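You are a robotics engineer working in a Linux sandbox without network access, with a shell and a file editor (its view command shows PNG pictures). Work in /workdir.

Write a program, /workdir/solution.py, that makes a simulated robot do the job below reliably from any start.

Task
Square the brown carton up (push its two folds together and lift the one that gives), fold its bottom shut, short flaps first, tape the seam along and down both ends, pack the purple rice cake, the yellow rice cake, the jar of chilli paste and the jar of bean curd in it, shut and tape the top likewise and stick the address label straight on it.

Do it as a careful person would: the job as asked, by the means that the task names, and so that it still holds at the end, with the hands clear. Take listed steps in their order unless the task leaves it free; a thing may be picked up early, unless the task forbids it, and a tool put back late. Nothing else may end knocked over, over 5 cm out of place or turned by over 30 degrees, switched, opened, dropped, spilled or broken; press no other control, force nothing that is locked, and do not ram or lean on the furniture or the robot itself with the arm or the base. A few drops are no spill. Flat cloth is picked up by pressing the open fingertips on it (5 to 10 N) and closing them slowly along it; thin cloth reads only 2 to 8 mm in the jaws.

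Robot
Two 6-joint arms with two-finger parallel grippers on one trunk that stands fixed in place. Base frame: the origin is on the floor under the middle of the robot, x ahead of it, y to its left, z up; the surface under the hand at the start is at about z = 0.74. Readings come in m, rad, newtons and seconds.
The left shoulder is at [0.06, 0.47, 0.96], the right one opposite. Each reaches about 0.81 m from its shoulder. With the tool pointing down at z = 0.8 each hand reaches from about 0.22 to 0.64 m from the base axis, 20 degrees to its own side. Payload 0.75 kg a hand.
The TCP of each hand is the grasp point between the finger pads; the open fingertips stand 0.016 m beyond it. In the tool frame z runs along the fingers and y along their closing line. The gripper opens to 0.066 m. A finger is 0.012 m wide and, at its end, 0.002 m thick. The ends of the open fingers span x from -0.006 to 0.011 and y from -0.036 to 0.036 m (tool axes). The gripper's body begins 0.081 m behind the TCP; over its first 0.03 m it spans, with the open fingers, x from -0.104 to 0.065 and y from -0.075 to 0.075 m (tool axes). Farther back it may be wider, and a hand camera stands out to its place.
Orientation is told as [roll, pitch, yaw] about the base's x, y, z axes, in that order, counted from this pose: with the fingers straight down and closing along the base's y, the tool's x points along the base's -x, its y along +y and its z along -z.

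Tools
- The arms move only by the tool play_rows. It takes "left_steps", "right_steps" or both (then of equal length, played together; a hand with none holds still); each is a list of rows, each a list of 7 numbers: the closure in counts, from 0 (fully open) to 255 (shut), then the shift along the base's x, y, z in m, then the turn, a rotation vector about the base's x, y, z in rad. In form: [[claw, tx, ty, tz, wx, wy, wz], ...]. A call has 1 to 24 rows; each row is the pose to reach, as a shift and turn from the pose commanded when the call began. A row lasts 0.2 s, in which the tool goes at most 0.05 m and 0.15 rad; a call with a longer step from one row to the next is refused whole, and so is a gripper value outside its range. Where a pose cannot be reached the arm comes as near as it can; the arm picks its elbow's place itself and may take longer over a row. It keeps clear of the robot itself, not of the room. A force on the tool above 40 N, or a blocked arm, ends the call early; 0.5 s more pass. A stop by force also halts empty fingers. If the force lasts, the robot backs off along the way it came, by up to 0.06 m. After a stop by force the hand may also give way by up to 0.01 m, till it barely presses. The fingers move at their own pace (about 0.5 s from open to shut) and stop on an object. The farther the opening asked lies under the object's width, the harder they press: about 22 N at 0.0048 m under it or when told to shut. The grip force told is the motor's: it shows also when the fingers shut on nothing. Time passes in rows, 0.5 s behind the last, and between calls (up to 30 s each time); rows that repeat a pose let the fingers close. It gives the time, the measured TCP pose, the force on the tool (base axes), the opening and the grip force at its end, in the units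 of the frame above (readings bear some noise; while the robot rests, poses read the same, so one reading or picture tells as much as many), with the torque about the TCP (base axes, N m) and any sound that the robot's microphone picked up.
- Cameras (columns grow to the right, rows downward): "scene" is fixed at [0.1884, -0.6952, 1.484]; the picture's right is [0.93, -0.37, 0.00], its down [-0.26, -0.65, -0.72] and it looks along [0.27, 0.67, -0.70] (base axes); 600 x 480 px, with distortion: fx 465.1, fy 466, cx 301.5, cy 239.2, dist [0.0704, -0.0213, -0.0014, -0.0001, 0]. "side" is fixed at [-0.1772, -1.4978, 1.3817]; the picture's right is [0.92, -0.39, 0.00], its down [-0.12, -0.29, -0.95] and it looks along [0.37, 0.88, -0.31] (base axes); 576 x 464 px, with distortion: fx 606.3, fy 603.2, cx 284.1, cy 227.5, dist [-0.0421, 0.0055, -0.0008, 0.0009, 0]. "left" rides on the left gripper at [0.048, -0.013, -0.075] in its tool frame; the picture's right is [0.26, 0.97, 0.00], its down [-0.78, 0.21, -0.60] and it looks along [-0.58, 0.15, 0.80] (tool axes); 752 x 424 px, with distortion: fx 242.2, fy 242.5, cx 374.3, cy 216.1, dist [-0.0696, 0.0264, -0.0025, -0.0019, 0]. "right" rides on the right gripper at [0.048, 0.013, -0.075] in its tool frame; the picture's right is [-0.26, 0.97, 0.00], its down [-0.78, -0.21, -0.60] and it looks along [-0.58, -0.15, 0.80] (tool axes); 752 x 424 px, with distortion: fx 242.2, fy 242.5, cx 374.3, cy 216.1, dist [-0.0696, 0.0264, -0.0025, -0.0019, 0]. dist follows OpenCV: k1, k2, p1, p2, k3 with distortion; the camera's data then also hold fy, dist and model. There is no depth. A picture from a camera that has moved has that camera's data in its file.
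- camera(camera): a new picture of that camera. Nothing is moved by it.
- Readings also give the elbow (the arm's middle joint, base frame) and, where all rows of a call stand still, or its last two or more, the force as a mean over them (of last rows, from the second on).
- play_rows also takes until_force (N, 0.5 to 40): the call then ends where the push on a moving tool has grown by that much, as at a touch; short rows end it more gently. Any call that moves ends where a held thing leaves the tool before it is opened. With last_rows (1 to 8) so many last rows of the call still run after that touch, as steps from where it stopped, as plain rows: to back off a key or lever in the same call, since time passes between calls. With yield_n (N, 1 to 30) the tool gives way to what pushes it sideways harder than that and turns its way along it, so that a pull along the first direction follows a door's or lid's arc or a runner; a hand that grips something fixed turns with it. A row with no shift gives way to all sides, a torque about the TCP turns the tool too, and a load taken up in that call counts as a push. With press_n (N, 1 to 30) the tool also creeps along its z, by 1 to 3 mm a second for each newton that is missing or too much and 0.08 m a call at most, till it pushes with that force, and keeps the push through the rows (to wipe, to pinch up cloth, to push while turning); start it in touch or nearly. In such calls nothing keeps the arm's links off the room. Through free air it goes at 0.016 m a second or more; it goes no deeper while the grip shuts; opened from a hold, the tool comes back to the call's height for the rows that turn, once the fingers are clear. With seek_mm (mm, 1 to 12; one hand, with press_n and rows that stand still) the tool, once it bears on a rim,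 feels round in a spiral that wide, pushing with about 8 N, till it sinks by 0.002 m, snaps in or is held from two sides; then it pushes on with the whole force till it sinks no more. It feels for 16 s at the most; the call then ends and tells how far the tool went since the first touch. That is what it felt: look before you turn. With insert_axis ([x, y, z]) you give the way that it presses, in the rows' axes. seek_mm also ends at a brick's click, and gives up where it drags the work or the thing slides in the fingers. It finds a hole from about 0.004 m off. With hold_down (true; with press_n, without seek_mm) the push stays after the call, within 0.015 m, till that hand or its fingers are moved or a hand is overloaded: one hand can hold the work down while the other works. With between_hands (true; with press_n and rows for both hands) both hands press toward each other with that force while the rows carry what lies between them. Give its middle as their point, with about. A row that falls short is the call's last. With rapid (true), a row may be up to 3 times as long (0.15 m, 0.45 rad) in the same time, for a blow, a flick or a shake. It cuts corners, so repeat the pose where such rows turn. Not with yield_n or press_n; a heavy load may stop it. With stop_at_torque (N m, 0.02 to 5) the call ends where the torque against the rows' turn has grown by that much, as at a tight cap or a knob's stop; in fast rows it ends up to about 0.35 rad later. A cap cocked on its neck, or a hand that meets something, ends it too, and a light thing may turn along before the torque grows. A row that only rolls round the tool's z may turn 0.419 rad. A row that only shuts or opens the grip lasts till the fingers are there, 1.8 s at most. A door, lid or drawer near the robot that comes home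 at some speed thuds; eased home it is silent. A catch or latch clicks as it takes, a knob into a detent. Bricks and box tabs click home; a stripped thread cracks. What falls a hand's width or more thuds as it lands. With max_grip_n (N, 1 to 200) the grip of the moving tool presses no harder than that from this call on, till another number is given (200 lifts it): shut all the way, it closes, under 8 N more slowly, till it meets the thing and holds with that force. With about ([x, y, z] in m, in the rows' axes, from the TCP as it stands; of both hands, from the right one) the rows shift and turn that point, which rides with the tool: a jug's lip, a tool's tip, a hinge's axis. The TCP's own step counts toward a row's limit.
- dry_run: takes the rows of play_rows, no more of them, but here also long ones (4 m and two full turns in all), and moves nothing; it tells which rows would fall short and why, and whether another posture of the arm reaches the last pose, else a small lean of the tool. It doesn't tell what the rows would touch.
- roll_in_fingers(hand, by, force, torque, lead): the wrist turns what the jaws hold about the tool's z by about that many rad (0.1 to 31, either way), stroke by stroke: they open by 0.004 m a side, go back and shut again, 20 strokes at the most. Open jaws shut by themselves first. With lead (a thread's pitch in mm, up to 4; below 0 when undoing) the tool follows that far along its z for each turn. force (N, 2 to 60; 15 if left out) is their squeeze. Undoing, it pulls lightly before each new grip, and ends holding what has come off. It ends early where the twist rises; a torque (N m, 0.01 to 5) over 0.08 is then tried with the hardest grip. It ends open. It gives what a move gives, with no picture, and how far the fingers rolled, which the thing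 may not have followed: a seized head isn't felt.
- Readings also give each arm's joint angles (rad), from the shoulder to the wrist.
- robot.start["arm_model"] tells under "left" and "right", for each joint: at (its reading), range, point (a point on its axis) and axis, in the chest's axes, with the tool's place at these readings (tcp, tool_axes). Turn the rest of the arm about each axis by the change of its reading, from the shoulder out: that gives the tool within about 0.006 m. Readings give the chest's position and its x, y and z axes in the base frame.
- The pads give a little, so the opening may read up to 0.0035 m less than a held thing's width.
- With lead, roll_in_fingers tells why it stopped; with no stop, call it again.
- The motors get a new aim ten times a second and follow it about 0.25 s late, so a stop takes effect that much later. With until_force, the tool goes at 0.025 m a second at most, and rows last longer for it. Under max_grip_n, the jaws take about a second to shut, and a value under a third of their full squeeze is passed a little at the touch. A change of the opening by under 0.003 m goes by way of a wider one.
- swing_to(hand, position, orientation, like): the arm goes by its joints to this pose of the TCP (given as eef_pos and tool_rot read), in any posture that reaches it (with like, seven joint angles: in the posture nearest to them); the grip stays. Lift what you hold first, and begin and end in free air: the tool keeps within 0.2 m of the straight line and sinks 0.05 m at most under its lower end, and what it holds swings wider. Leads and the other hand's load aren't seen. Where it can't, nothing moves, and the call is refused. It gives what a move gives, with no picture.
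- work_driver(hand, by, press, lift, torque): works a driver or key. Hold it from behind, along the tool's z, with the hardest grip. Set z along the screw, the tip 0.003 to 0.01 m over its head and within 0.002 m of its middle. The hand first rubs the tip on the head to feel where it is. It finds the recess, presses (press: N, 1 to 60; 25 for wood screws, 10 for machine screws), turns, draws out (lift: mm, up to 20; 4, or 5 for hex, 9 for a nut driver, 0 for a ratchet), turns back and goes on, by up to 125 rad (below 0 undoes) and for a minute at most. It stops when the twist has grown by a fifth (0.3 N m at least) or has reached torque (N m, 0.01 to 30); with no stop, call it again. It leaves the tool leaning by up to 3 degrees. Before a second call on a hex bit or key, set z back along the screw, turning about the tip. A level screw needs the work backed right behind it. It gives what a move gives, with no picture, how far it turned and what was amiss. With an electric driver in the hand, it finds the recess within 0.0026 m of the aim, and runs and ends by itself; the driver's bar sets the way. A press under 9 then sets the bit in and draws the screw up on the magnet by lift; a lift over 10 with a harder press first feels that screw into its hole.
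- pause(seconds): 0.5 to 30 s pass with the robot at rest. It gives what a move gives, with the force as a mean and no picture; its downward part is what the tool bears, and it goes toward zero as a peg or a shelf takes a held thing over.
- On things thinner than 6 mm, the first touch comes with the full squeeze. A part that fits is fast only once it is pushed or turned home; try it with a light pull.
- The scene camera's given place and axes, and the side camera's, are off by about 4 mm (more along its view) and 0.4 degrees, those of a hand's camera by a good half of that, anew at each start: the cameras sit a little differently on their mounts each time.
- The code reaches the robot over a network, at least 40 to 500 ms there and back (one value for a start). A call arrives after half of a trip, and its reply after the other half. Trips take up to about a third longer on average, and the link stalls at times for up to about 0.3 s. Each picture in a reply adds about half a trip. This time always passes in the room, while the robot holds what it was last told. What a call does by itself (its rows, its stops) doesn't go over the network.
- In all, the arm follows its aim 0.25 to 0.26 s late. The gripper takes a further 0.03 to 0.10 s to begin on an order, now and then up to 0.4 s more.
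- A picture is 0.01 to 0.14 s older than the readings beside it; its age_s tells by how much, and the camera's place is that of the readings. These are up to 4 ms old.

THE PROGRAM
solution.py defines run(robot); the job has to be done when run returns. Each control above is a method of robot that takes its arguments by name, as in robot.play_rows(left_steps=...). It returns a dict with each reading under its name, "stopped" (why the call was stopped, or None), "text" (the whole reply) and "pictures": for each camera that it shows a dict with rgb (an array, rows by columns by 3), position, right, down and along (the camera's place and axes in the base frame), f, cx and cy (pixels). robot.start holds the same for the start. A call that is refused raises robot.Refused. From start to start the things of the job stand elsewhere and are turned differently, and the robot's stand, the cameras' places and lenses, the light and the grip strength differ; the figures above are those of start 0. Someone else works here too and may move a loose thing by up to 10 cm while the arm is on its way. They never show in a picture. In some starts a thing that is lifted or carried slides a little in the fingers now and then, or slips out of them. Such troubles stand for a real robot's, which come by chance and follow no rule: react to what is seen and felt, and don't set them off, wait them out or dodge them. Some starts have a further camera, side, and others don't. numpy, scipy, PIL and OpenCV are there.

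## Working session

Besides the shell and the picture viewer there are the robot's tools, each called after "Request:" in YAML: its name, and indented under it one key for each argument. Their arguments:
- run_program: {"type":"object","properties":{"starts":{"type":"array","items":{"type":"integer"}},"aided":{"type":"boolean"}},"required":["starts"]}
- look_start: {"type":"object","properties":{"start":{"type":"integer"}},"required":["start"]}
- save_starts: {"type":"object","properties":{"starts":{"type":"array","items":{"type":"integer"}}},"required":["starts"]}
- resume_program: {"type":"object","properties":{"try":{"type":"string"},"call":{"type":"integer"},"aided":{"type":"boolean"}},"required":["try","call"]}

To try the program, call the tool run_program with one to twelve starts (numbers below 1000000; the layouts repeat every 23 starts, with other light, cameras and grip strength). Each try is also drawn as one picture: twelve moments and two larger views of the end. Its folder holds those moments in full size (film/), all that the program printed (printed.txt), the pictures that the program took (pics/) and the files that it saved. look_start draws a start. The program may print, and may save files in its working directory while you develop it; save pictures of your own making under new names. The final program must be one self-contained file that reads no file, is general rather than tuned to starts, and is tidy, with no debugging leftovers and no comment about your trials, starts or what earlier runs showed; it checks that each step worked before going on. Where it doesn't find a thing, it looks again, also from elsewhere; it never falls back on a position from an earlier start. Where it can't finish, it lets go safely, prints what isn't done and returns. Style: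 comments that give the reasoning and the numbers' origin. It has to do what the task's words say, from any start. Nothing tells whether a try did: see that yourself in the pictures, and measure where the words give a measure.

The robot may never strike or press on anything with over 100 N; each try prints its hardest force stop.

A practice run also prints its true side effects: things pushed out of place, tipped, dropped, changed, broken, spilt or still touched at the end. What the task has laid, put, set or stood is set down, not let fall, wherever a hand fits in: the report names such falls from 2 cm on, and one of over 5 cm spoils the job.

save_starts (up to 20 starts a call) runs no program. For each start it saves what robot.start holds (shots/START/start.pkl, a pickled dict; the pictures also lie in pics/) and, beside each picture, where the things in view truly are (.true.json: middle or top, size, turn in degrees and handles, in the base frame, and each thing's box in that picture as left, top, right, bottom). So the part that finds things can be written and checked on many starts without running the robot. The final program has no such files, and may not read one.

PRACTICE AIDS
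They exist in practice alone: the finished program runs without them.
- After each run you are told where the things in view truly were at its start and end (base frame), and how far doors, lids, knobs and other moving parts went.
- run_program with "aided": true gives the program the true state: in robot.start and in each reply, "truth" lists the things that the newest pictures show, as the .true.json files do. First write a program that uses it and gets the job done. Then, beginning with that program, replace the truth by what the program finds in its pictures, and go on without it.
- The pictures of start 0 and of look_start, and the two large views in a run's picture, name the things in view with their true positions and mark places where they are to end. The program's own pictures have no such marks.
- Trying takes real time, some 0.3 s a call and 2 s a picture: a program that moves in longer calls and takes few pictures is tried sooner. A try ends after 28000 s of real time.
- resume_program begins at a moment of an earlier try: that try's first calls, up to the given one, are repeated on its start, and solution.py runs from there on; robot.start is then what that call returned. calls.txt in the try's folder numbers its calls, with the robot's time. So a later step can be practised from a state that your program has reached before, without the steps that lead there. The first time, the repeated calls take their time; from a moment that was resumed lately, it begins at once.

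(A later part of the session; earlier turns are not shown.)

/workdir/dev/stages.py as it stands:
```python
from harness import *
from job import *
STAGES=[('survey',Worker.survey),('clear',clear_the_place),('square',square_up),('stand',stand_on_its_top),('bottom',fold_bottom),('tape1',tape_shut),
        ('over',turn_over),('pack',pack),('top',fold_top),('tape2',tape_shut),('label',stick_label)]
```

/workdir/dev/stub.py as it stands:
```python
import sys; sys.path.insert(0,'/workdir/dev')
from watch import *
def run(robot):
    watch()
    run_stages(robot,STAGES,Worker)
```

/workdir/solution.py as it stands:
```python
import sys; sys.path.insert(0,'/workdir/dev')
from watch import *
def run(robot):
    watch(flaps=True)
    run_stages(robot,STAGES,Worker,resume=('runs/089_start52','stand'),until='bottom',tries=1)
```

```bash
cd /workdir && cat src/tape.py src/label.py
```

```text
from pack import *

# ---------------------------------------------------------------- taping

# The fingers take the gun's handle here, leaning toward the roller; once lifted it droops between the
# pads until the handle's end rests against the hand.
GRIP_ON_GUN, PICK_LEANS, HELD_LEAN = vec(-0.05, HANDLE[1], 0), (34, 42), 54


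def way_up_from(w, place):
    """Way points from the grasp on the lying gun upward, 0.02 m apart.

    The hand leans further as it rises, which keeps its wrist bent and the drooping gun level.
    The forearm cannot quite make half a turn, so the hand may have to stand a little askew."""
    first = np.interp(place.centre[0], [0.43, 0.52], PICK_LEANS)
    for askew in sorted(range(-21, 22, 3), key=abs):
        ways = [Way(place.at(GRIP_ON_GUN[0] + 4 * up ** 2, GRIP_ON_GUN[1], GUN_HEIGHT + up),
                    turn(Z, askew) @ place.axes @ frame(lean(X, first + 200 * up), X)) for up in np.arange(6) * 0.02]
        postures = w.right.postures(ways, 0.13)
        if len(postures) == len(ways) and postures[:, 3].min() > 0:
            return ways
    raise Failed("the gun lies out of reach")


def way_round(lifted):
    """From the lifted gun on: its nose sinks until the fingers point down, then it is swung round in front of the shoulder.

    So its weight always keeps the handle against the hand and never pries the fingers apart."""
    return [Way(lifted.p + (vec(0.42, -0.44, 1.0) - lifted.p) * t, turn(Z, yaw) @ frame(lean(X, tilt), X))
            for t, yaw, tilt in ((0.4, 40, 48), (0.8, 45, 25), (1, 60, 0), (1, 130, 0), (1, 200, 0))]


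def drag_gun_back(w):
    """A gun that has slipped from the fingers is dragged to its place by the handle, and turned there."""
    gun, right, goal = w.gun, w.right, w.plan.gun

    def by_the_handle(start, tilt, side):
        """As much of the way as one grasp reaches."""
        turned = wrap(goal.yaw - start.yaw)
        places = [start.toward(Place(*goal.values[:2], start.yaw), t) for t in np.linspace(0, 1, 6)]
        places += [places[-1].moved(yaw=turned * t) for t in np.linspace(0.1, 1, 10)]
        ways = [right.eased(Way(place.at(HANDLE[0] + 0.015, HANDLE[1], GUN_HEIGHT + 0.002), place.axes @ frame(lean(X, tilt), X * side)))
                for place in places]
        return list(itertools.takewhile(lambda way: w.room.clearances(right, right.posture(way), 0.05, [gun.name]).min() > 0,
                                        ways[:len(right.postures(ways, 0.02))]))

    for _ in range(6):
        w.find_again(gun, right)
        planned = gun.place
        if planned.near(goal, 0.03, 180) and abs(wrap(goal.yaw - planned.yaw)) < 10:
            gun.fell = False
            return
        grasp = max(itertools.product((20, 0, -20, 35), (1, -1)), key=lambda grasp: len(by_the_handle(planned, *grasp)))
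        for first in by_the_handle(planned, *grasp)[:1]:
            w.travel({right: first.moved(Z * 0.08, gap=0.06)})
            w.find(gun, [w.view("right", right)], 0.05, right)
        ways = by_the_handle(gun.place, *grasp)
        if ways and gun.place.near(planned, 0.04, 15):
            w.go({right: ways[0].moved(Z * 0.05)}, within=0.003)
            w.move({right: ways[0]}, step=0.012)
            w.grip(right, 0.0, max_grip_n=200)
            if right.width > 0.012:
                w.move({right: ways}, step=0.02)
                w.note(gun, Place(*right.p[:2], goal.yaw))
            w.grip(right, 0.06)
            w.go({right: right.goal.moved(Z * 0.08)})


def take_gun(w):
    gun, right = w.gun, w.right
    if gun.fell:
        drag_gun_back(w)
    for _ in range(6):
        planned = gun.place
        ways = way_up_from(w, planned)
        w.travel({right: ways[4].moved(gap=0.06)})
        if not w.find(gun, [w.view("right", right)], 0.15, right):
            w.find_again(gun, right)
        if not gun.place.near(planned, 0.015, 6):
            continue
        w.go({right: way_up_from(w, gun.place)[2].moved(Z * 0.01)}, within=0.002)
        if not w.find(gun, [w.view("right", right)], 0.03, right):
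            continue
        ways = way_up_from(w, gun.place)
        w.go({right: ways[2]}, within=0.002)
        if w.move({right: ways[1]}, step=0.01) and right.behind()[2] > -0.008 and w.move({right: ways[0]}, step=0.01):
            w.move({right: ways[0].moved(gap=0.0)}, hold=4, max_grip_n=10)
            if 0.017 < right.width < 0.027:
                # It goes back to where it was first taken from, as this hand's readings tell that.
                w.plan.gun = w.plan.gun or gun.place
                in_hand = frame(lean(X, HELD_LEAN), X)
                points = np.vstack([part[::5] for part in GUN[1:]])
                right.carry(gun, 4.5, (vec(0.035, -0.01, 0) - GRIP_ON_GUN) @ in_hand, (points - GRIP_ON_GUN) @ in_hand)
                w.room.drop(gun.name)
                w.go({right: ways[1:4]}, step=0.012)
                w.grip(right, 0.0, max_grip_n=200)
                w.go({right: ways[4:]}, step=0.015)
                w.go({right: way_round(ways[-1])})
                return
            w.grip(right, 0.06)
        w.go({right: ways[2:]})
    raise Failed("the gun could not be gripped")


def put_gun_back(w):
    """Its drooping nose meets the table first, which turns it level again."""
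    right, ways = w.right, way_up_from(w, w.plan.gun)
    back = way_round(ways[-1])[::-1]
    w.travel({right: back[0]}, pace=0.7)
    w.go({right: back[1:] + ways[-1:]})
    w.move({right: ways[::-1]}, step=0.01)
    right.empty()
    w.grip(right, 0.06)
    w.note(w.gun, w.plan.gun)
    w.gun.fell = False
    w.go({right: ways[1:5]})


class Stroke:
    """The gun's way along the seam toward the robot, told as that of its roller.

    x counts from the carton's middle along the stroke, z from its top; `lean` is how far the handle leads."""

    def __init__(self, carton):
        self.carton, self.aside, self.yaw = carton, 0.0, 0.0
        self.in_hand = frame(lean(X, HELD_LEAN), X)
        self.roller = (ROLLER - GRIP_ON_GUN) @ self.in_hand

    def way(self, x, z, lean, push=0.0, down=0.0):
        c, s = cos_sin(lean)
        u = self.carton.place.u
        nose, blade = u * s - Z * c, Z * s + u * c
        # It stands a little askew, so that each push keeps its handle against the hand; the other way it would pivot between the pads.
        R = turn(Z, self.yaw) @ turn(u, 1.5) @ np.column_stack([nose, blade, np.cross(nose, blade)]) @ self.in_hand
        force = -u * push - Z * down
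        # The pads give, so the gun turns back under the push, by a radian for 18 N m.
        axle = self.in_hand[2]
        give = axle * (np.cross(self.roller, -force @ R) @ axle) / 18
        # The wrist gives too, by some 0.005 m to the right.
        return Way(self.carton.at(-x, 0.005 + self.aside, z), R, rot(give) @ self.roller, force)

    def align(self, w, rolling=False):
        """Measure where the roller truly is against the carton; returns by how much it was off.

        While it rolls on the top, its height is known."""
        right, views, behind = w.right, w.look(w.left), (GREEN, LIGHT, CREAM)
        roller, axes, seam = right.point(right.goal.point), right.R @ self.in_hand.T, self.carton.place.axes
        if rolling:
            roller[2] = self.carton.at(z=ROLLER_RADIUS + 0.001)[2]

        def gun(_, *error):
            return [roller + seam @ error[:3] + (points - ROLLER) @ (rot(seam @ error[3:]) @ axes).T for points in GUN[:4]]

        error = w.fit_on_carton(views, gun, (0.015, 0.02, 0.002 if rolling else 0.015) + (0.06,) * 3,
                                lambda parts, box: outlines_of(views, parts, (RED, ORANGE), box, behind=behind, slack=0.04), behind, views[1:])
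        if error is None:
            raise Failed("the gun does not show")
        shift = error[:3] * (1, 1, not rolling)
        self.roller = self.roller + seam @ shift @ right.R
        self.in_hand = self.in_hand @ rot(-error[3] * seam[:, 0] @ right.R)
        return np.linalg.norm(shift * (0.5, 1, 1))


def gap_between_flaps(view, carton):
    """How far to the side the gap between the raised long flaps lies; 0 if it does not show.

    Their cut edges show the corrugation, so they are two lines of high contrast some 0.035 m apart."""
    best = (0.05, 0.0)
    for slant in np.linspace(-0.09, 0.09, 13):
        lines, _ = contrast_along(view, carton.place, carton.rim + FLAP * cos_sin(np.mean(carton.long))[0], 0.06, slant)
        for width in range(24, 50):
            pairs = np.minimum(lines[:-width], lines[width:])
            best = max(best, (pairs.max(), (pairs.argmax() + width / 2) * 0.001 - 0.06))
    return best[1]


def draw_tape(w):
    """One strip up the far wall, along the seam and down the near wall, while the left hand holds the carton.

    The tape sticks where the roller bears with some 4 N within 0.015 m of the seam; the joints' friction takes a part of
    each push. On the walls no camera sees the roller, so it goes over them more than once, a little to either side."""
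    carton, (left, right) = w.carton, w.arms
    stroke = Stroke(carton)
    way, u, v = stroke.way, carton.place.u, carton.place.v
    wall, top = LENGTH / 2 + BOARD / 2 + ROLLER_RADIUS, ROLLER_RADIUS + 0.002

    def on_both_flaps(aside, height):
        return Way(carton.at(-0.08, aside, height + 0.003), frame(lean(u, 42), -Z), HEEL, gap=FULL_OPENING)

    def behind_the_gun(aside, height):
        return Way(carton.at(0.02, aside, height + 0.003), frame(lean(unit(u * 0.6 - v), 38), Z), TOE, gap=FULL_OPENING)

    def holding(brace=0.0):
        """The left hand's push, with a part against that of the roller."""
        return u * brace - Z * 13

    def hold(way):
        """The last step goes down, so that the joints' friction adds to the push."""
        w.bear({left: way.moved(push=-Z * 9)}, 0.025)
        w.move({left: left.goal.moved(-Z * 0.002, push=holding())})

    def roll_on_wall(x, heights, lean, push):
        """Bear on an end wall at the first height and roll through the others. Returns where the wall is."""
        x += np.sign(push) * w.bear({right: way(x, heights[0], lean, push)}, 0.045)[right]
        w.move({right: [way(x, z, lean, push) for z in heights[1:]]}, step=0.005)
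        return x

    def lay_far_wall():
        """The gun leans far back, so that its plate clears the rim even where it gives in the fingers."""
        stroke.yaw = -5
        for stroke.aside, push, back, heights in ((-0.006, 8, -24, (-0.048, -0.003)), (0.006, 10, -28, (-0.024, -0.05, -0.003))):
            w.go({right: [way(-wall - 0.028, 0.035, -5), way(-wall - 0.028, -0.01, -10), way(-wall - 0.022, heights[0], back)]}, within=0.003)
            w.move({left: left.goal.moved(push=holding(push / 2))})
            far = roll_on_wall(-wall, heights, back, push)
            w.move({right: way(far, 0.018, -20, 6)}, step=0.007)
            w.move({right: way(far, 0.04, -10), left: left.goal.moved(push=holding())}, step=0.01)
        stroke.aside = stroke.yaw = 0.0

    def lay_top():
        """The gun stays upright over its roller, so that the push does not twist it in the fingers.

        The roller goes out to both edges from within, where it cannot catch on the rim."""
        for _ in range(3):
            w.go({right: way(-0.085, 0.035, 12)})
            level = top - w.bear({right: way(-0.085, top, 12, 0, 11)}, 0.03)[right]
            off = stroke.align(w, rolling=True)
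            w.go({right: right.goal.moved(Z * 0.012, push=Z * 0)})
            if off < 0.008:
                break
        w.go({right: way(-0.09, level + 0.01, 12)})
        w.move({right: [way(-0.09, level, 12, 0, 11), way(-0.128, level, 12, 0, 11), way(-0.128, level + 0.015, 12), way(-0.095, level + 0.01, 12)]}, step=0.008)
        w.move({right: [way(-0.095, level, 12, 0, 11), way(-0.065, level, 14, 1, 11)]}, step=0.008)
        w.go({left: [on_both_flaps(0, 0.03), on_both_flaps(0.15, 0.05)]})
        w.move({right: way(0.075, level, 18, 1, 11)}, step=0.01)
        w.travel({left: behind_the_gun(0.105, 0.05)})
        w.go({left: behind_the_gun(0.055, 0.02)})
        hold(behind_the_gun(0.055, 0))
        w.move({right: [way(0.124, level, 20, 1, 11), way(0.115, level + 0.018, 22)]}, step=0.008)

    def lay_near_wall():
        """The handle leads as far as the arms' plate allows, so that the roll clears the rim; tipping the
        gun back onto its blade cuts the tape. The left fingers hold in line with the push.

        Under the push the roller lies up to 0.025 m lower than it reads, so it rolls up until it is surely past the rim."""
        stroke.yaw = 5
        steep = next((angle for angle in (64, 61, 58, 55) if w.room.room_for(right, [way(wall, -0.05, angle).moved(gap=0.022)], ["carton"]) > 0), 52)
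        w.go({right: way(0.085, top + 0.025, steep)})
        rim = -w.bear({right: way(0.085, top, steep, 0, 6)}, 0.035)[right]
        w.move({right: [way(x, rim + z, steep) for x, z in ((0.085, top + 0.012), (wall + 0.022, top + 0.006), (wall + 0.022, -0.015))]}, step=0.012)
        w.go({left: [behind_the_gun(0.055, 0.02), behind_the_gun(0, 0.02)]})
        hold(behind_the_gun(0, 0))
        w.move({left: left.goal.moved(push=holding(-3))})
        near = wall
        for stroke.aside in (0.005, -0.008):
            w.move({right: way(near + 0.018, rim - 0.015, steep)}, step=0.012)
            near = roll_on_wall(near, rim + vec(-0.015, -0.048, 0.024), steep, -7)
            w.move({right: way(near + 0.018, rim + 0.025, steep)}, step=0.007)
        stroke.aside = 0.0
        w.move({right: way(near + 0.018, rim - 0.015, steep)}, step=0.012)
        w.move({right: [way(near, rim + z, steep, -8) for z in (-0.015, -0.05)]}, step=0.006)
        w.move({right: way(near, rim - 0.048, 31, -7)}, step=0.01)
        w.move({right: [way(near + 0.015, rim - 0.045, 30), way(near + 0.025, 0.05, 30)]}, step=0.01)

    # A finger has to land on each flap; the carton then centres itself under them.
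    w.travel({left: on_both_flaps(0, 0.09)})
    aside = gap_between_flaps(w.view("left", left), carton) if max(carton.long) < 70 else 0.0
    w.go({left: on_both_flaps(aside, 0.062)}, within=0.002)
    w.move({left: on_both_flaps(aside, 0.03).moved(push=-Z * 5)}, step=0.01)
    hold(on_both_flaps(aside, 0))
    w.expect(long=(90, 90))
    w.travel({right: way(-wall - 0.03, 0.035, 8)}, pace=0.7)
    for _ in range(3):
        w.go({right: way(-wall - 0.03, 0.035, 8)}, within=0.003)
        if stroke.align(w) < 0.012:
            break
    lay_far_wall()
    lay_top()
    lay_near_wall()
    w.go({right: way(0.1, 0.1, 25).moved(-v * 0.15), left: behind_the_gun(0.055, 0.08)})


def bare_spots(w):
    """The places (u, z) on the seam and down both ends where the pictures show card instead of tape."""
    carton = w.carton
    u, v = carton.place.u, carton.place.v
    views = w.stand_back(carton.at())
    w.see_carton(views, long=((90, 90), (52, 52)))
    if min(carton.long) < 70:
        raise Failed("the tape does not hold the flaps down")
    w.travel({w.left: w.gaze(w.left, carton.at(-LENGTH / 2), u - v * 0.6, 25, 0.17),
              w.right: w.gaze(w.right, carton.at(LENGTH / 2), v - u * 0.75, 30, 0.16)})
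    views += w.look(*w.arms)[1:]
    views = [Fit(carton.shape, carton.values, (0.001, 0.001) + (0.3,) * 6,
                 outlines_of([view], carton.shape(*carton.values), (BROWN, ORANGE), gun_shape(w.gun.place))).corrected(view)
             for view in views]
    spots = [(x, BOARD / 2, Z) for x in np.arange(-0.11, 0.111, 0.02)]
    spots += [(end * (LENGTH + BOARD) / 2, z, u * end) for end in (-1, 1) for z in (-0.012, -0.03, -0.046)]
    bare = []
    for x, z, normal in spots:
        # Tape is redder and less blue than the card on either side of it, where it does not glare.
        points, votes = vec(*[carton.at(x, y, z) for y in (-0.055, -0.045, 0.045, 0.055, -0.012, -0.007, 0.007, 0.012)]), 0.0
        for view in views:
            toward = view.position - points[-1]
            card = view.sample(view.shows(BROWN, ORANGE), points, False)
            if unit(toward) @ normal > 0.25 and card[:4].sum() >= 2 and card[4:].sum() >= 3:
                warmth = view.sample(view.shade, points) @ vec(1, -1)
                more = np.median(warmth[4:][card[4:]]) - np.median(warmth[:4][card[:4]])
                votes += (1.5 if more > 0.15 else -1 if abs(more) < 0.07 else 0) * (unit(toward) @ normal) / np.linalg.norm(toward)
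        if votes < 0:
            bare.append((x, z))
    return bare


def tape_shut(w):
    check_long_flaps(w)
    take_gun(w)
    draw_tape(w)
    try:
        put_gun_back(w)
    except Slipped:
        # The strip is laid by now, so the step need not be begun anew.
        with contextlib.suppress(Failed):
            drag_gun_back(w)
    if bare_spots(w):
        raise Failed("the tape leaves a part of the seam bare")
from tape import *

# ---------------------------------------------------------------- the label


def pinching(along, pitch):
    """The left fingers one above the other, pointing along a level direction and so many degrees down."""
    return frame(lean(along, 90 - pitch), -np.cross(Z, along))


def way_to_the_label(w):
    """Way points to the label's free end, and from there upward; and by how much the hand stands askew to it.

    Near the arms' plate the hand has to be steeper, and askew where the forearm would have to make a half turn."""
    place, best = w.feeder.place, (-np.inf,)
    # The end overhangs by 0.023 m. A pinch that has missed it fell short, so each further one goes deeper.
    depth = 0.019 + 0.006 * (w.pinches % 3)
    for askew, pitch in itertools.product(range(0, 31, 5), range(20, 56, 5)):
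        ways = [Way(place.at(depth - LABEL[0] / 2 - back, 0, FEEDER[2] + 0.001 + up),
                    pinching(turn(Z, askew) @ place.u, np.interp(up, [0.02, 0.14], [pitch, 21])), FINGERTIP, gap=0.03)
                for back, up in ((0.03, 0.05), (0.026, 0), (0, 0), (0.005, 0.02), (0.02, 0.05), (0.03, 0.1), (0.04, 0.16))]
        clear = w.room.room_for(w.left, ways, [w.feeder.name])
        if clear > -0.01:
            postures = np.array([w.left.posture(way) for way in ways])
            if postures[:, 3].max() < 0 and np.abs(np.diff(postures, axis=0)).max() < 0.7:
                best = max(best, (min(clear, 0.012) - 0.0007 * askew - 0.0005 * abs(pitch - 30), askew, ways), key=lambda entry: entry[0])
    if len(best) == 1:
        raise Failed("the label is out of reach")
    _, askew, ways = best
    return ways[:3], [way.moved(gap=0.0) for way in ways[3:]], askew


def take_label(w):
    """Pinch the end that overhangs the feeder and peel the label up. Returns how far the hand is askew to it."""
    left, feeder = w.left, w.feeder
    for _ in range(4):
        planned = feeder.place
        w.travel({left: w.gaze(left, planned.at(z=FEEDER[2]), planned.u, 15, 0.13)})
        if not w.find(feeder, [w.view("left", left)], 0.05, left):
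            w.find_again(feeder, left)
        elif feeder.place.near(planned, 0.035, 20):
            break
    (above, before, pinch), peel, askew = way_to_the_label(w)
    w.travel({left: above})
    w.go({left: before}, within=0.002)
    w.go({left: pinch}, within=0.002)
    w.grip(left, 0.0)
    w.pinches += 1
    w.move({left: peel}, step=0.009)
    return askew


def see_label(w, shape, spread, views):
    """Fit the label against the shut carton; None if it does not show."""
    return w.fit_on_carton(views, shape, spread, lambda parts, _: outlines_of(views, parts, (LIGHT,), behind=(BROWN, ORANGE, GREEN), slack=0.02, least=300))


def stick_label(w):
    """Lay the hanging label along the middle of the left long flap, far end first, and press it on."""
    carton, (left, right) = w.carton, w.arms
    askew = take_label(w)
    u, v, aside = carton.place.u, carton.place.v, 0.036
    twist, shift = np.eye(3), 0.0

    def holding(x, z, gap=None):
        """Higher up the hand is flatter, which keeps its last joint within range."""
        R = twist @ pinching(carton.place.u, np.interp(z, [0.04, 0.09], [30, 21]))
        return Way(carton.at(x, aside + shift, z + 0.001) + R @ FINGERTIP, R @ turn(Y, -askew), FINGERTIP, gap=gap)

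    def hanging(place, du, dv, dz, yaw, roll, *droops):
        """The label bends at its thirds; beyond the fingers it droops from their 21 degrees to about 46."""
        axes = place.axes @ turn(Z, yaw) @ turn(X, roll)
        spine = np.cumsum([np.zeros(3)] + [lean(X, 90 - pitch) * LABEL[0] / 3 for pitch in vec(21, 40, 46) + (0, *droops)], axis=0)
        return [place.at(du - 0.027, aside + dv, carton.rim + dz + 0.0925) + np.vstack([spine + Y * side * LABEL[1] / 2 for side in (-1, 1)]) @ axes.T]

    def lying(place, du, dv, yaw):
        return [place.moved(du, aside + dv, yaw).box(LABEL, z=carton.rim + BOARD / 2)]

    def pressing(x, z, force=0.0, y=0.0):
        return Way(carton.at(x, aside + y, z + 0.001), frame(lean(v, 15), -v), HEEL, -Z * force, 0.03)

    def press(x):
        w.go({right: [pressing(x, 0.03), pressing(x, 0.01)]})
        w.move({right: pressing(x, 0, 8)}, step=0.005, hold=2)

    w.travel({left: holding(-0.023, 0.11)}, pace=0.6)
    w.go({left: holding(-0.023, 0.09)}, within=0.002)
    seen = False
    for toward in (0.8, 0.5, 0.8):
        w.travel({right: w.gaze(right, carton.at(0.01, 0.02, 0.03), v - u * toward, 20, 0.13)})
        error = see_label(w, hanging, (0.008, 0.01, 0.008, 6, 4, 8, 8), w.look(right))
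        if error is not None:
            seen, shift, twist = True, shift - error[1], turn(u, -error[4]) @ turn(Z, -error[3]) @ twist
            w.go({left: holding(-0.023, 0.09)}, within=0.002)
            if abs(error[1]) < 0.003 and abs(error[3]) < 2:
                break
    if not seen:
        raise Failed("the label is not in the fingers")
    w.travel({right: pressing(0.04, 0.09, y=-0.04)})
    w.go({left: [holding(x, z) for x, z in ((-0.025, 0.069), (-0.033, 0.056), (-0.042, 0.04), (-0.048, 0.018))]}, step=0.006)
    press(0.035)
    w.grip(left, 0.015)
    w.move({left: holding(-0.085, 0.025)}, step=0.006)
    w.go({left: holding(-0.12, 0.09)})
    for x in (0, -0.03):
        w.go({right: right.goal.moved(Z * 0.02, push=Z * 0)})
        press(x)
    w.go({right: [pressing(-0.03, 0.03), pressing(-0.03, 0.09, y=-0.03)]})
    laid = see_label(w, lying, (0.02, 0.01, 8), w.stand_back(carton.at()))
    w.rest(left, right)
    if laid is None:
        raise Failed("the label does not show on the carton")
```

```bash
cd /workdir && cat src/goods.py src/room.py
```

```text
from eyes import *

# ---------------------------------------------------------------- where the work is done


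def beside_the_folds(w, flat, height=0.0):
    """Fingertips that stand ready to squeeze the flat carton from both sides."""
    return {arm: Way(flat.at(-arm.side * (FLAT[0] / 2 + 0.012), 0, height), frame(lean(inward, tilt), -inward), TOE, gap=0.03)
            for arm, tilt in zip(w.arms, (6, 15)) for inward in [flat.u * arm.side]}


class Plan:
    """The carton's places during the job.

    They lie where both arms reach with bent wrists, and as far to the right as the feeder demands.
    For taping the seam runs at a slant, so that the gun passes the arms' plate at its near end."""

    def __init__(self, w):
        feeder, neighbours = feeder_shape(w.feeder.place), Room()
        fixed = [part for thing in (w.feeder, w.gun, w.leaflet) if thing.place for part in thing.shape(thing.place)]
        neighbours.put("fixed", fixed)
        self.gun = None

        def first_clear(places, margin):
            gaps = [min(separation([place.box((LENGTH, WIDTH, UPSIDE_DOWN))], feeder), margin) for place in places]
            return places[int(np.argmax(gaps))]

        def flat_fits(place):
            """Both hands have to get in beside the folds; apart from that, the usual place is best."""
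            gaps = [neighbours.room_for(arm, [arm.eased(way)]) for arm, way in beside_the_folds(w, place).items()]
            unusual = np.linalg.norm((place.values - (0.445, -0.13, -90)) * (2, 1, 0.006))
            return min(*gaps, separation(flat_shape(place), fixed) - 0.005, 0.011) - 0.05 * unusual

        shifts = np.arange(0, 0.071, 0.005)
        self.flat = max(itertools.starmap(Place, itertools.product((0.42, 0.432, 0.445), np.arange(-0.22, -0.07, 0.0075), (-100, -95, -90, -85))),
                        key=flat_fits)
        self.squared = first_clear([Place(0.437, -0.12 - shift, -90) for shift in shifts], 0.135)
        self.standing = first_clear([Place(0.39, -0.08 - shift, -90) for shift in shifts], 0.06)
        self.taping = first_clear([Place(0.382 - shift / 5, -0.07 - shift, -31 - 50 * shift) for shift in shifts], 0.05)
        self.packing = first_clear([Place(0.4 - shift / 5, -0.025 - shift, -32 - 100 * shift) for shift in shifts], 0.035)

    def kept_free(self, flat):
        """The space that the carton and the left hand beside it need, the flat carton's way included."""
        return [np.vstack(flat_shape(flat) + flat_shape(self.flat)), self.flat.box((0.08, 0.09, 0.1), u=-FLAT[0] / 2),
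                self.squared.box((0.24, 0.12, 0.1), u=-LENGTH / 2), self.standing.box((LENGTH + 0.04, WIDTH + 0.04, 0.1)),
                *(place.box((LENGTH + 0.04, WIDTH + 0.05, 0.1)) for place in (self.taping, self.packing))]


# ---------------------------------------------------------------- the goods

def is_round(thing):
    return thing.shape is jar_shape


def grasp_height(thing):
    return {jar_shape: 0.04, lying_jar_shape: JAR_RADIUS, cake_shape: 0.021}[thing.shape]


class Grasp:
    """The left hand's fingers astride one of the goods, leaning by `pitch` toward the heading `yaw`."""

    def __init__(self, thing, place, yaw, pitch):
        self.yaw, self.pitch = yaw, pitch
        toward = turn(Z, yaw) @ X
        # A cake is held beyond its middle, so that the hand stays clear of the carton's near end.
        at = place.at(z=grasp_height(thing)) + toward * 0.012 * (thing.shape is cake_shape)
        self.way = Way(at, frame(lean(toward, pitch), -toward), gap=FULL_OPENING)

    def back(self, distance):
        return self.way.moved(-self.way.R[:, 2] * distance, gap=FULL_OPENING)


def packing_pitch(thing):
    """The lean that lets the hand's body pass over the carton's flaps while the thing stands level in it."""
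    return 30 if isinstance(thing, Jar) else 15


def best_grasp(w, room, thing, place, pitches):
    """The grasp with the most room round the hand, and that room."""
    outward = heading(place.centre - w.left.shoulder)
    best = (-np.inf, None, -1.0)
    for pitch in pitches:
        for yaw in outward + np.arange(-120, 121, 10) if is_round(thing) else (place.yaw, place.yaw + 180):
            grasp = Grasp(thing, place, yaw, pitch)
            ways = [grasp.back(distance) for distance in (0, 0.03, 0.07)] + [grasp.way.moved(Z * 0.05)]
            clear = room.room_for(w.left, ways, [thing.name])
            score = min(clear, 0.015) - 1e-5 * abs(wrap(yaw - outward)) - 1e-4 * abs(pitch - pitches[0])
            best = max(best, (score, grasp, clear), key=lambda entry: entry[0])
    return best[1:]


def room_when_packed(w, thing, place):
    """The room round the hand that takes the thing from this place when the carton stands open."""
    room = w.room.plus("carton", carton_shape(w.plan.packing, UPRIGHT, (0, 0), (-30, -30)))
    for gone in (w.flat, *w.goods[:w.goods.index(thing)]):
        room.drop(gone.name)
    return best_grasp(w, room, thing, place, (packing_pitch(thing),))[1]


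def drag_clear(w, thing, pitches):
    """Where the fingers cannot get round one of the goods, they press on its top and drag it to where they can."""
    left, start = w.left, thing.place

    def on_top(place, toward, pitch, up=0.0):
        return Way(place.at(z=np.ptp(thing.shape(place)[0][:, 2]) + up), frame(lean(toward, pitch), -toward), FINGERTIP, gap=0.035)

    def worth(end):
        """Room for the grasp at the end, on a short way that leads into nothing."""
        gaps = [w.room.distances(thing.shape(start.toward(end, t))[0], [thing.name]).min() for t in np.linspace(0, 1, 5)]
        if min(gaps) < min(gaps[0], 0.01) - 0.002 or w.on_table(thing.shape(end)[0]) < 0.02:
            return -1.0
        return min(best_grasp(w, w.room, thing, end, pitches)[1], 0.02) - 0.05 * np.linalg.norm(end.centre - start.centre)

    end = max((start.moved(*vec(*cos_sin(angle)) * far) for far in (0.04, 0.07, 0.1) for angle in range(0, 360, 30)), key=worth)
    stance = max(itertools.product((start.v, -start.v), (0, 15, -15, 30, -30, 45)),
                 key=lambda stance: min(w.room.room_for(left, [on_top(place, *stance, up) for place in (start, end) for up in (0, 0.07)], [thing.name]), 0.02))
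    w.travel({left: on_top(start, *stance, 0.07)})
    if w.find(thing, [w.view("left", left)], 0.05, left) and thing.place.near(start, 0.04, 180):
        start = Place(*thing.place.centre[:2], start.yaw)
        w.go({left: on_top(start, *stance, 0.015)}, within=0.003)
        down = w.bear({left: on_top(start, *stance).moved(push=-Z * 7)}, 0.02)[left]
        w.move({left: on_top(end, *stance, -down).moved(push=unit(end.centre - start.centre) * 3 - Z * 7)}, step=0.01)
        w.go({left: on_top(end, *stance, 0.07)})
        w.note(thing, end)


def pick(w, thing, pitches):
    """Take one of the goods, after a last look from just in front of it. Returns the grasp."""
    left = w.left
    for count in range(7):
        planned, shape = thing.place, thing.shape
        grasp, clear = best_grasp(w, w.room, thing, planned, pitches)
        # The hand's model is some millimetres too large; after a second look a tight grasp is tried too.
        if clear < (-0.012 if count == 1 else -0.004):
            if count:
                drag_clear(w, thing, pitches)
            w.find_again(thing, left)
            continue
        w.travel({left: grasp.back(0.07)})
        if not w.find(thing, [w.view("left", left)], 0.05, left):
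            w.find_again(thing, left)
            continue
        if thing.shape is not shape or not thing.place.near(planned, 0.025, 180 if is_round(thing) else 15):
            continue
        turned = 0 if is_round(thing) else wrap(thing.place.yaw - planned.yaw, 180)
        grasp = Grasp(thing, thing.place, grasp.yaw + turned, grasp.pitch)
        w.go({left: grasp.back(0.05)}, within=0.002)
        if w.move({left: grasp.way}, step=0.015) and left.behind() @ grasp.way.R[:, 2] < 0.01:
            w.grip(left, 0.0)
            if 0.042 < left.width < 0.058:
                points = (thing.shape(thing.place)[0][::3] - grasp.way.p) @ grasp.way.R
                left.carry(thing, 2.2, points.mean(axis=0), points)
                w.room.drop(thing.name)
                w.go({left: grasp.way.moved(Z * 0.05)}, step=0.02)
                return grasp
            w.grip(left, FULL_OPENING)
        w.go({left: grasp.back(0.07)})
    raise Failed("the %s could not be gripped" % thing.name)


def free_spot(w, thing, pitch):
    """A place on the table, out of the way, from which the thing can be packed later; and the grasp there."""
    busy = w.plan.kept_free(w.flat.place or w.plan.flat)
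    others = [part for other in (*w.goods, w.feeder) if other is not thing and other.place for part in other.shape(other.place)]
    crowd = Room().plus("others", others).plus("work", busy)
    spots = []
    for x, y, yaw in itertools.product(np.arange(0.3, 0.65, 0.02), np.arange(0.14, 0.62, 0.02), (0,) if is_round(thing) else range(-90, 90, 30)):
        place = Place(x, y, yaw)
        points = thing.shape(place)[0]
        if w.on_table(points) > 0.03:
            spots.append((min(crowd.distances(points).min(), 0.045) - 0.03 * np.hypot(x - 0.42, y - 0.3), place))
    for _, place in sorted(spots, key=lambda spot: -spot[0])[:300]:
        grasp, clear = best_grasp(w, w.room, thing, place, (pitch,))
        if clear > 0.012 and room_when_packed(w, thing, place) > 0.018:
            return place, grasp
    raise Failed("there is no room to set the %s down" % thing.name)


def set_aside(w, thing, pitch):
    """Set what the left hand holds down on a free spot."""
    left = w.left
    place, grasp = free_spot(w, thing, pitch)
    w.travel({left: grasp.way.moved(Z * 0.05)}, pace=0.7)
    w.move({left: grasp.way.moved(-Z * 0.001)}, step=0.012)
    left.empty()
    w.grip(left, FULL_OPENING)
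    w.note(thing, place)
    w.go({left: grasp.back(0.07)})


def move_aside(w, thing):
    first = packing_pitch(thing)
    set_aside(w, thing, pick(w, thing, (first, 15, 0, -15, -30, 40, 50, 60)).pitch)


def clear_the_place(w):
    """Goods that would be in the carton's way, or out of reach beside it, go further left; the freest first."""
    w.plan = w.plan or Plan(w)
    busy = w.plan.kept_free(w.flat.place)
    for _ in range(2 * len(w.goods)):
        in_the_way = [thing for thing in w.goods if separation(thing.shape(thing.place), busy) < 0.008
                      or room_when_packed(w, thing, thing.place) < 0.008]
        if not in_the_way:
            return
        move_aside(w, max(in_the_way, key=lambda thing: best_grasp(w, w.room, thing, thing.place, (15, -15))[1]))
    raise Failed("the goods could not be cleared away")
from sight import *

# Sizes in m, from the things' outlines in the pictures.
TABLE = 0.74
LENGTH, WIDTH, HEIGHT, FLAP, BOARD = 0.24, 0.17, 0.111, 0.086, 0.0035
FLAT = vec(LENGTH + WIDTH + 0.003, HEIGHT + 2 * FLAP, 0.01)
UPSIDE_DOWN, UPRIGHT = HEIGHT + FLAP, HEIGHT + BOARD      # the height of the rim above the table
JAR_RADIUS, JAR_HEIGHT = 0.026, 0.058
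CAKE = vec(0.123, 0.05, 0.036)
LABEL, FEEDER = vec(0.114, 0.076, 0.001), vec(0.12, 0.112, 0.075)
# The gun's frame: x from the handle to the roller, y toward the blade, z up as it lies; the origin is
# in the middle of its outline, GUN_HEIGHT over the table.
GUN_HEIGHT = 0.029
HANDLE, ROLL, ROLLER, ROLLER_RADIUS = vec(-0.087, -0.0175, 0), vec(0.036, 0.0075, 0), vec(0.1415, -0.0505, 0), 0.012


class Place:
    """A spot on the table with axes: u along the thing, v across it to the left."""

    def __init__(self, x, y, yaw):
        self.values, self.yaw = vec(x, y, yaw), yaw
        self.centre, self.axes = vec(x, y, TABLE), turn(Z, yaw)
        self.u, self.v = self.axes.T[:2]

    def at(self, u=0.0, v=0.0, z=0.0):
        return self.centre + self.axes @ vec(u, v, z)

    def local(self, points):
        return (points - self.centre) @ self.axes

    def moved(self, u=0.0, v=0.0, yaw=0.0):
        return Place(*self.at(u, v)[:2], self.yaw + yaw)

    def toward(self, other, t):
        return Place(*self.values + (other.values - self.values) * t)

    def near(self, other, distance, degrees):
        return np.linalg.norm(self.centre - other.centre) < distance and abs(wrap(self.yaw - other.yaw, 180)) < degrees

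    def box(self, size, u=0.0, v=0.0, z=0.0):
        """A box that stands at the height z."""
        return box(self.at(u, v, z + size[2] / 2), self.axes, size)


def flat_shape(place):
    return [place.box(FLAT, z=0.004)]


def tube_shape(place, angle):
    """The carton on its side, its walls raised to the angle; the place is the middle of the lower wall."""
    c, s = cos_sin(angle)
    return [vec(*[place.at(u + top * c, v, top * s + z) for u in (-LENGTH / 2 - 0.002, LENGTH / 2 + 0.002)
                  for v in (-FLAT[1] / 2, FLAT[1] / 2) for top, z in ((0, 0), (WIDTH, BOARD))])]


def carton_shape(place, rim, short=(), long=()):
    """The carton with the angles of its upper flaps (0 up, 90 shut), first the one at -u or -v."""
    parts = [place.box((LENGTH + BOARD, WIDTH + BOARD, rim))]
    for inward, half, size, hinge, angles in ((place.u, LENGTH / 2, WIDTH - 0.006, rim - 0.004, short),
                                              (place.v, WIDTH / 2, LENGTH - 0.002, rim, long)):
        for inward, angle in zip((inward, -inward), angles):
            along = -lean(-inward, angle)
            parts.append(box(place.at(z=hinge) - inward * half + along * FLAP / 2, frame(along, inward), (BOARD, size, FLAP)))
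    return parts


def on_end_shape(place):
    """The carton on one of its ends, with its open top toward +u."""
    return [place.box((UPSIDE_DOWN, WIDTH + BOARD, LENGTH + BOARD))]


def jar_shape(place):
    return [drum(place.centre, place.axes, ((0, 0.022), (0.005, JAR_RADIUS), (0.04, JAR_RADIUS), (JAR_HEIGHT, 0.025)))]


def lying_jar_shape(place):
    """A jar on its side, with its axis along u."""
    return [drum(place.at(z=JAR_RADIUS), np.roll(place.axes, -1, axis=1), [(end * JAR_HEIGHT / 2, JAR_RADIUS - 0.001) for end in (-1, 1)])]


def cake_shape(place):
    """A pillow: rounded across, and thinner toward its ends."""
    c, s = cos_sin(np.arange(0, 360, 30))
    c, s = np.sign(c) * np.abs(c) ** 0.7, np.sign(s) * np.abs(s) ** 0.7
    rings = [np.column_stack([0 * c + end * u, c * across, s * up]) for end in (-1, 1)
             for u, across, up in ((0.55, 1, 1), (0.85, 0.85, 0.7), (1, 0.45, 0.2))]
    return [place.at(z=CAKE[2] / 2) + np.vstack(rings) * CAKE / 2 @ place.axes.T]


def gun_parts():
    """Handle, roll, the tape from the roll round the roller, its tail, and the plate, in the gun's frame."""
    roll, roller = (drum(centre, np.eye(3), ((-0.024, radius), (0.024, radius)))
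                    for centre, radius in ((ROLL, 0.055), (ROLLER, ROLLER_RADIUS)))
    web, tail = (np.vstack([roller, vec([x, y, -0.024], [x, y, 0.024])]) for x, y in ((0.08, 0.04), (0.131, -0.028)))
    plate = vec(*[(x, y, z) for x, y in ((-0.03, -0.03), (-0.03, 0.012), (0.15, -0.06), (0.135, -0.025))
                  for z in (-GUN_HEIGHT, -0.026)])
    return [box(HANDLE, np.eye(3), (0.133, 0.02, 0.031)), roll, web, tail, plate]


GUN = gun_parts()


def gun_shape(place):
    return [place.at(z=GUN_HEIGHT) + points @ place.axes.T for points in GUN]


def label_shape(place):
    return [place.box(LABEL, z=FEEDER[2] - LABEL[2] / 2)]


def feeder_shape(place):
    """The feeder with its label, whose middle is the place and whose free end points along -u."""
    return [place.box(FEEDER, u=0.026), *label_shape(place)]


def leaflet_shape(place):
    """The stand behind the middle of its foot: 0.41 m wide, 0.3 m long and leaning back by 30 degrees."""
    return [vec(*[place.at(u, v, z) for u, z in ((0, 0), (0.15, 0.26), (0.17, 0)) for v in (-0.205, 0.205)])]


def separation(first, second):
    """How far apart two lists of convex parts are, at the least."""
    def beyond(part, points):
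        faces = ConvexHull(part).equations
        return (points @ faces[:, :3].T + faces[:, 3]).min(axis=0).max()
    return min(max(beyond(a, b), beyond(b, a)) for a in first for b in second)


# Balls (x, y, z, radius) in the tool frame that cover the hand: its rail, its two cameras and its body.
HAND_BALLS = vec([0, -0.06, -0.1, 0.019], [0, 0.06, -0.1, 0.019], [0, -0.028, -0.105, 0.028], [0, 0.028, -0.105, 0.028],
                 [-0.087, 0, -0.116, 0.027], [-0.05, 0, -0.12, 0.02], [0.052, 0, -0.077, 0.022],
                 [0, 0, -0.14, 0.036], [0, 0, -0.2, 0.036])
# The same for a finger; its y counts from the pad.
FINGER_BALLS = vec([0.002, 0.002, 0.011, 0.006], [0, 0.005, -0.012, 0.009], [0, 0.008, -0.038, 0.015], [0, 0.01, -0.065, 0.02])
SLAB = box(vec(0, 0, 0.8575), np.eye(3), (0.41, 1.3, 0.055))      # the plate that carries both arms


def arm_shape(arm):
    """Boxes round the fingers, the hand and the forearm."""
    p, R, places, _ = arm.fk(arm.q)
    elbow, wrist = places[2:4]
    return [box(p - R[:, 2] * 0.03, R, (0.03, 0.09, 0.09)), box(p + R @ vec(-0.02, 0, -0.145), R, (0.17, 0.15, 0.13)),
            box((elbow + wrist) / 2, frame(wrist - elbow, X + Z), (0.06, 0.06, FOREARM + 0.06))]


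class Room:
    """What the arms have to keep clear of: convex parts by name."""

    def __init__(self):
        self.faces = {}
        self.put("slab", [SLAB])

    def plus(self, name, parts):
        """A copy of the room with one thing more, or in another place."""
        room = copy.copy(self)
        room.faces = dict(self.faces)
        room.put(name, parts)
        return room

    def put(self, name, parts):
        self.faces[name] = [ConvexHull(points).equations for points in parts]

    def drop(self, name):
        self.faces.pop(name, None)

    def distances(self, points, but=()):
        """For each thing, how far each point is from it at the least."""
        return np.array([np.min([(points @ faces[:, :3].T + faces[:, 3]).max(axis=1) for faces in parts], axis=0)
                         for name, parts in self.faces.items() if name not in but])

    def clearances(self, arm, q, gap=None, but=(), loaded=True):
        """For each thing and the table, its least distance from the forearm, the hand or what it carries."""
        p, R, places, _ = arm.fk(q)
        finger = FINGER_BALLS + vec(0, (arm.gap if gap is None else gap) / 2, 0, 0)
        balls = np.vstack([HAND_BALLS, finger, finger * vec(1, -1, 1, 1), arm.carried[:None if loaded else 0]])
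        points = np.vstack([p + balls[:, :3] @ R.T, np.linspace(places[3], places[2], 6)[1:]])
        distances = np.vstack([self.distances(points, but), points[:, 2] - TABLE + 0.02])
        return (distances - np.append(balls[:, 3], [0.032] * 5)).min(axis=1)

    def room_for(self, arm, ways, but=()):
        """The empty hand's least clearance at these way points; -1 if one is out of easy reach."""
        try:
            return min(self.clearances(arm, arm.posture(way, 0.12), way.gap, but, False).min() for way in ways)
        except Failed:
            return -1.0

    def route(self, arm, way, margin=0.03):
        """Postures from the arm's present one to the way point: up, across and down as far as needed."""
        start, end = arm.q_goal, arm.posture(arm.eased(way))

        def lifted(q, height):
            p, R, places, _ = arm.fk(q)
            wrist = places[3] + Z * height - arm.shoulder
            room = np.sqrt(max(0.585 ** 2 - wrist[2] ** 2, 0)) / np.hypot(*wrist[:2])
            return arm.nearest(p + Z * height - wrist * vec(1, 1, 0) * max(1 - room, 0), R, q) if height else q

        def shortfall(a, b, *ends):
            """By how much the leg comes nearer to any thing than the margin, or than its fixed ends are to that thing."""
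            least = np.min([self.clearances(arm, q) for q in np.linspace(a, b, int(np.abs(b - a).max() / 0.06) + 2)], axis=0)
            wanted = np.min([0 * least + margin] + [self.clearances(arm, q) - 0.003 for q in ends], axis=0)
            return max((wanted - least).max(), 0)

        heights = (0, 0.04, 0.08, 0.13, 0.19, 0.26)
        ups, downs = ([(h, top, shortfall(q, top, q)) for h in heights for top in [lifted(q, h)] if top is not None]
                      for q in (start, end))
        best = (np.inf, None)
        for (h0, q0, miss0), (h1, q1, miss1) in sorted(itertools.product(ups, downs), key=lambda pair: pair[0][0] + pair[1][0]):
            if miss0 + miss1 < best[0]:
                miss = miss0 + miss1 + shortfall(q0, q1, *[q for h, q in ((h0, q0), (h1, q1)) if not h])
                best = min(best, (miss + 0.002 * (h0 + h1) * (miss > 0), [start, q0, q1, end]), key=lambda entry: entry[0])
        self.miss = best[0]  # dev
        return best[1]
```

```bash
cd /workdir && sleep 100; cat /tmp/dry_all.txt | cut -c1-260
```

```text
(no output)
```

```bash
cd /workdir && while pgrep -f dev/dry.py >/dev/null; do sleep 5; done; sleep 1; cat /tmp/dry_all.txt | cut -c1-230; cp dev/stub.py solution.py; rm -rf old/src_091; cp -r src old/src_091
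```

```text
0 t=943 flat [  0.432  -0.122 -95.   ] 11 pack -0.025 route drag_by_flap r 12 |
1 t=971 flat [   0.42   -0.1  -100.  ] 12 pack -0.025 route drag_by_flap r 12 | stand_on_its_top/r/slab -5
2 t=961 flat [  0.445  -0.205 -95.   ] 2 pack -0.075 route drag_by_flap r 14 | pick/l/feeder -12 stand_on_its_top/l/slab -18
3 t=934 flat [  0.445  -0.1   -95.   ] 11 pack -0.025 |
4 t=958 flat [   0.42    -0.077 -100.   ] 12 pack -0.025 route drag_by_flap r 12 |
5 t=948 flat [  0.445  -0.13  -90.   ] 16 pack -0.025 route drag_by_flap r 15 | stand_on_its_top/r/slab -9
6 t=948 flat [  0.445  -0.13  -90.   ] 16 pack -0.025 route drag_by_flap r 14 |
7 t=979 flat [  0.445  -0.085 -85.   ] 12 pack -0.025 route drag_by_flap r 15 |
8 t=952 flat [  0.445  -0.107 -95.   ] 11 pack -0.025 route drag_by_flap r 15 |
9 t=970 flat [   0.432   -0.107 -100.   ] 16 pack -0.025 route drag_by_flap r 12 |
10 t=992 flat [   0.432   -0.137 -100.   ] 12 pack -0.025 |
11 t=950 flat [  0.42   -0.077 -85.   ] 3 pack -0.025 route drag_by_flap r 12 |
12 t=971 flat [  0.42   -0.122 -85.   ] 7 pack -0.025 route drag_by_flap r 15 |
13 t=966 flat [   0.42    -0.077 -100.   ] 6 pack -0.025 route drag_by_flap r 14 |
14 t=952 flat [  0.445  -0.13  -90.   ] 16 pack -0.025 route drag_by_flap r 12 |
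15 t=980 flat [  0.432  -0.107 -90.   ] 13 pack -0.025 route drag_by_flap r 12 | stand_on_its_top/r/slab -18
16 t=933 flat [   0.42   -0.1  -100.  ] 10 pack -0.025 route drag_by_flap r 12 | stand_on_its_top/l/slab -18
17 t=963 flat [   0.42    -0.077 -100.   ] 7 pack -0.025 route drag_by_flap r 15 | stand_on_its_top/r/slab -18
18 t=940 flat [  0.432  -0.107 -95.   ] 11 pack -0.025 route drag_by_flap r 12 | stand_on_its_top/r/slab -18
19 t=938 flat [   0.432   -0.122 -100.   ] 11 pack -0.025 | stand_on_its_top/r/slab -7
20 t=936 flat [  0.432  -0.1   -90.   ] 11 pack -0.025 route drag_by_flap r 12 |
21 t=933 flat [  0.432  -0.137 -95.   ] 13 pack -0.025 |
22 t=968 flat [  0.445  -0.077 -85.   ] 12 pack -0.025 route drag_by_flap r 12 |
```

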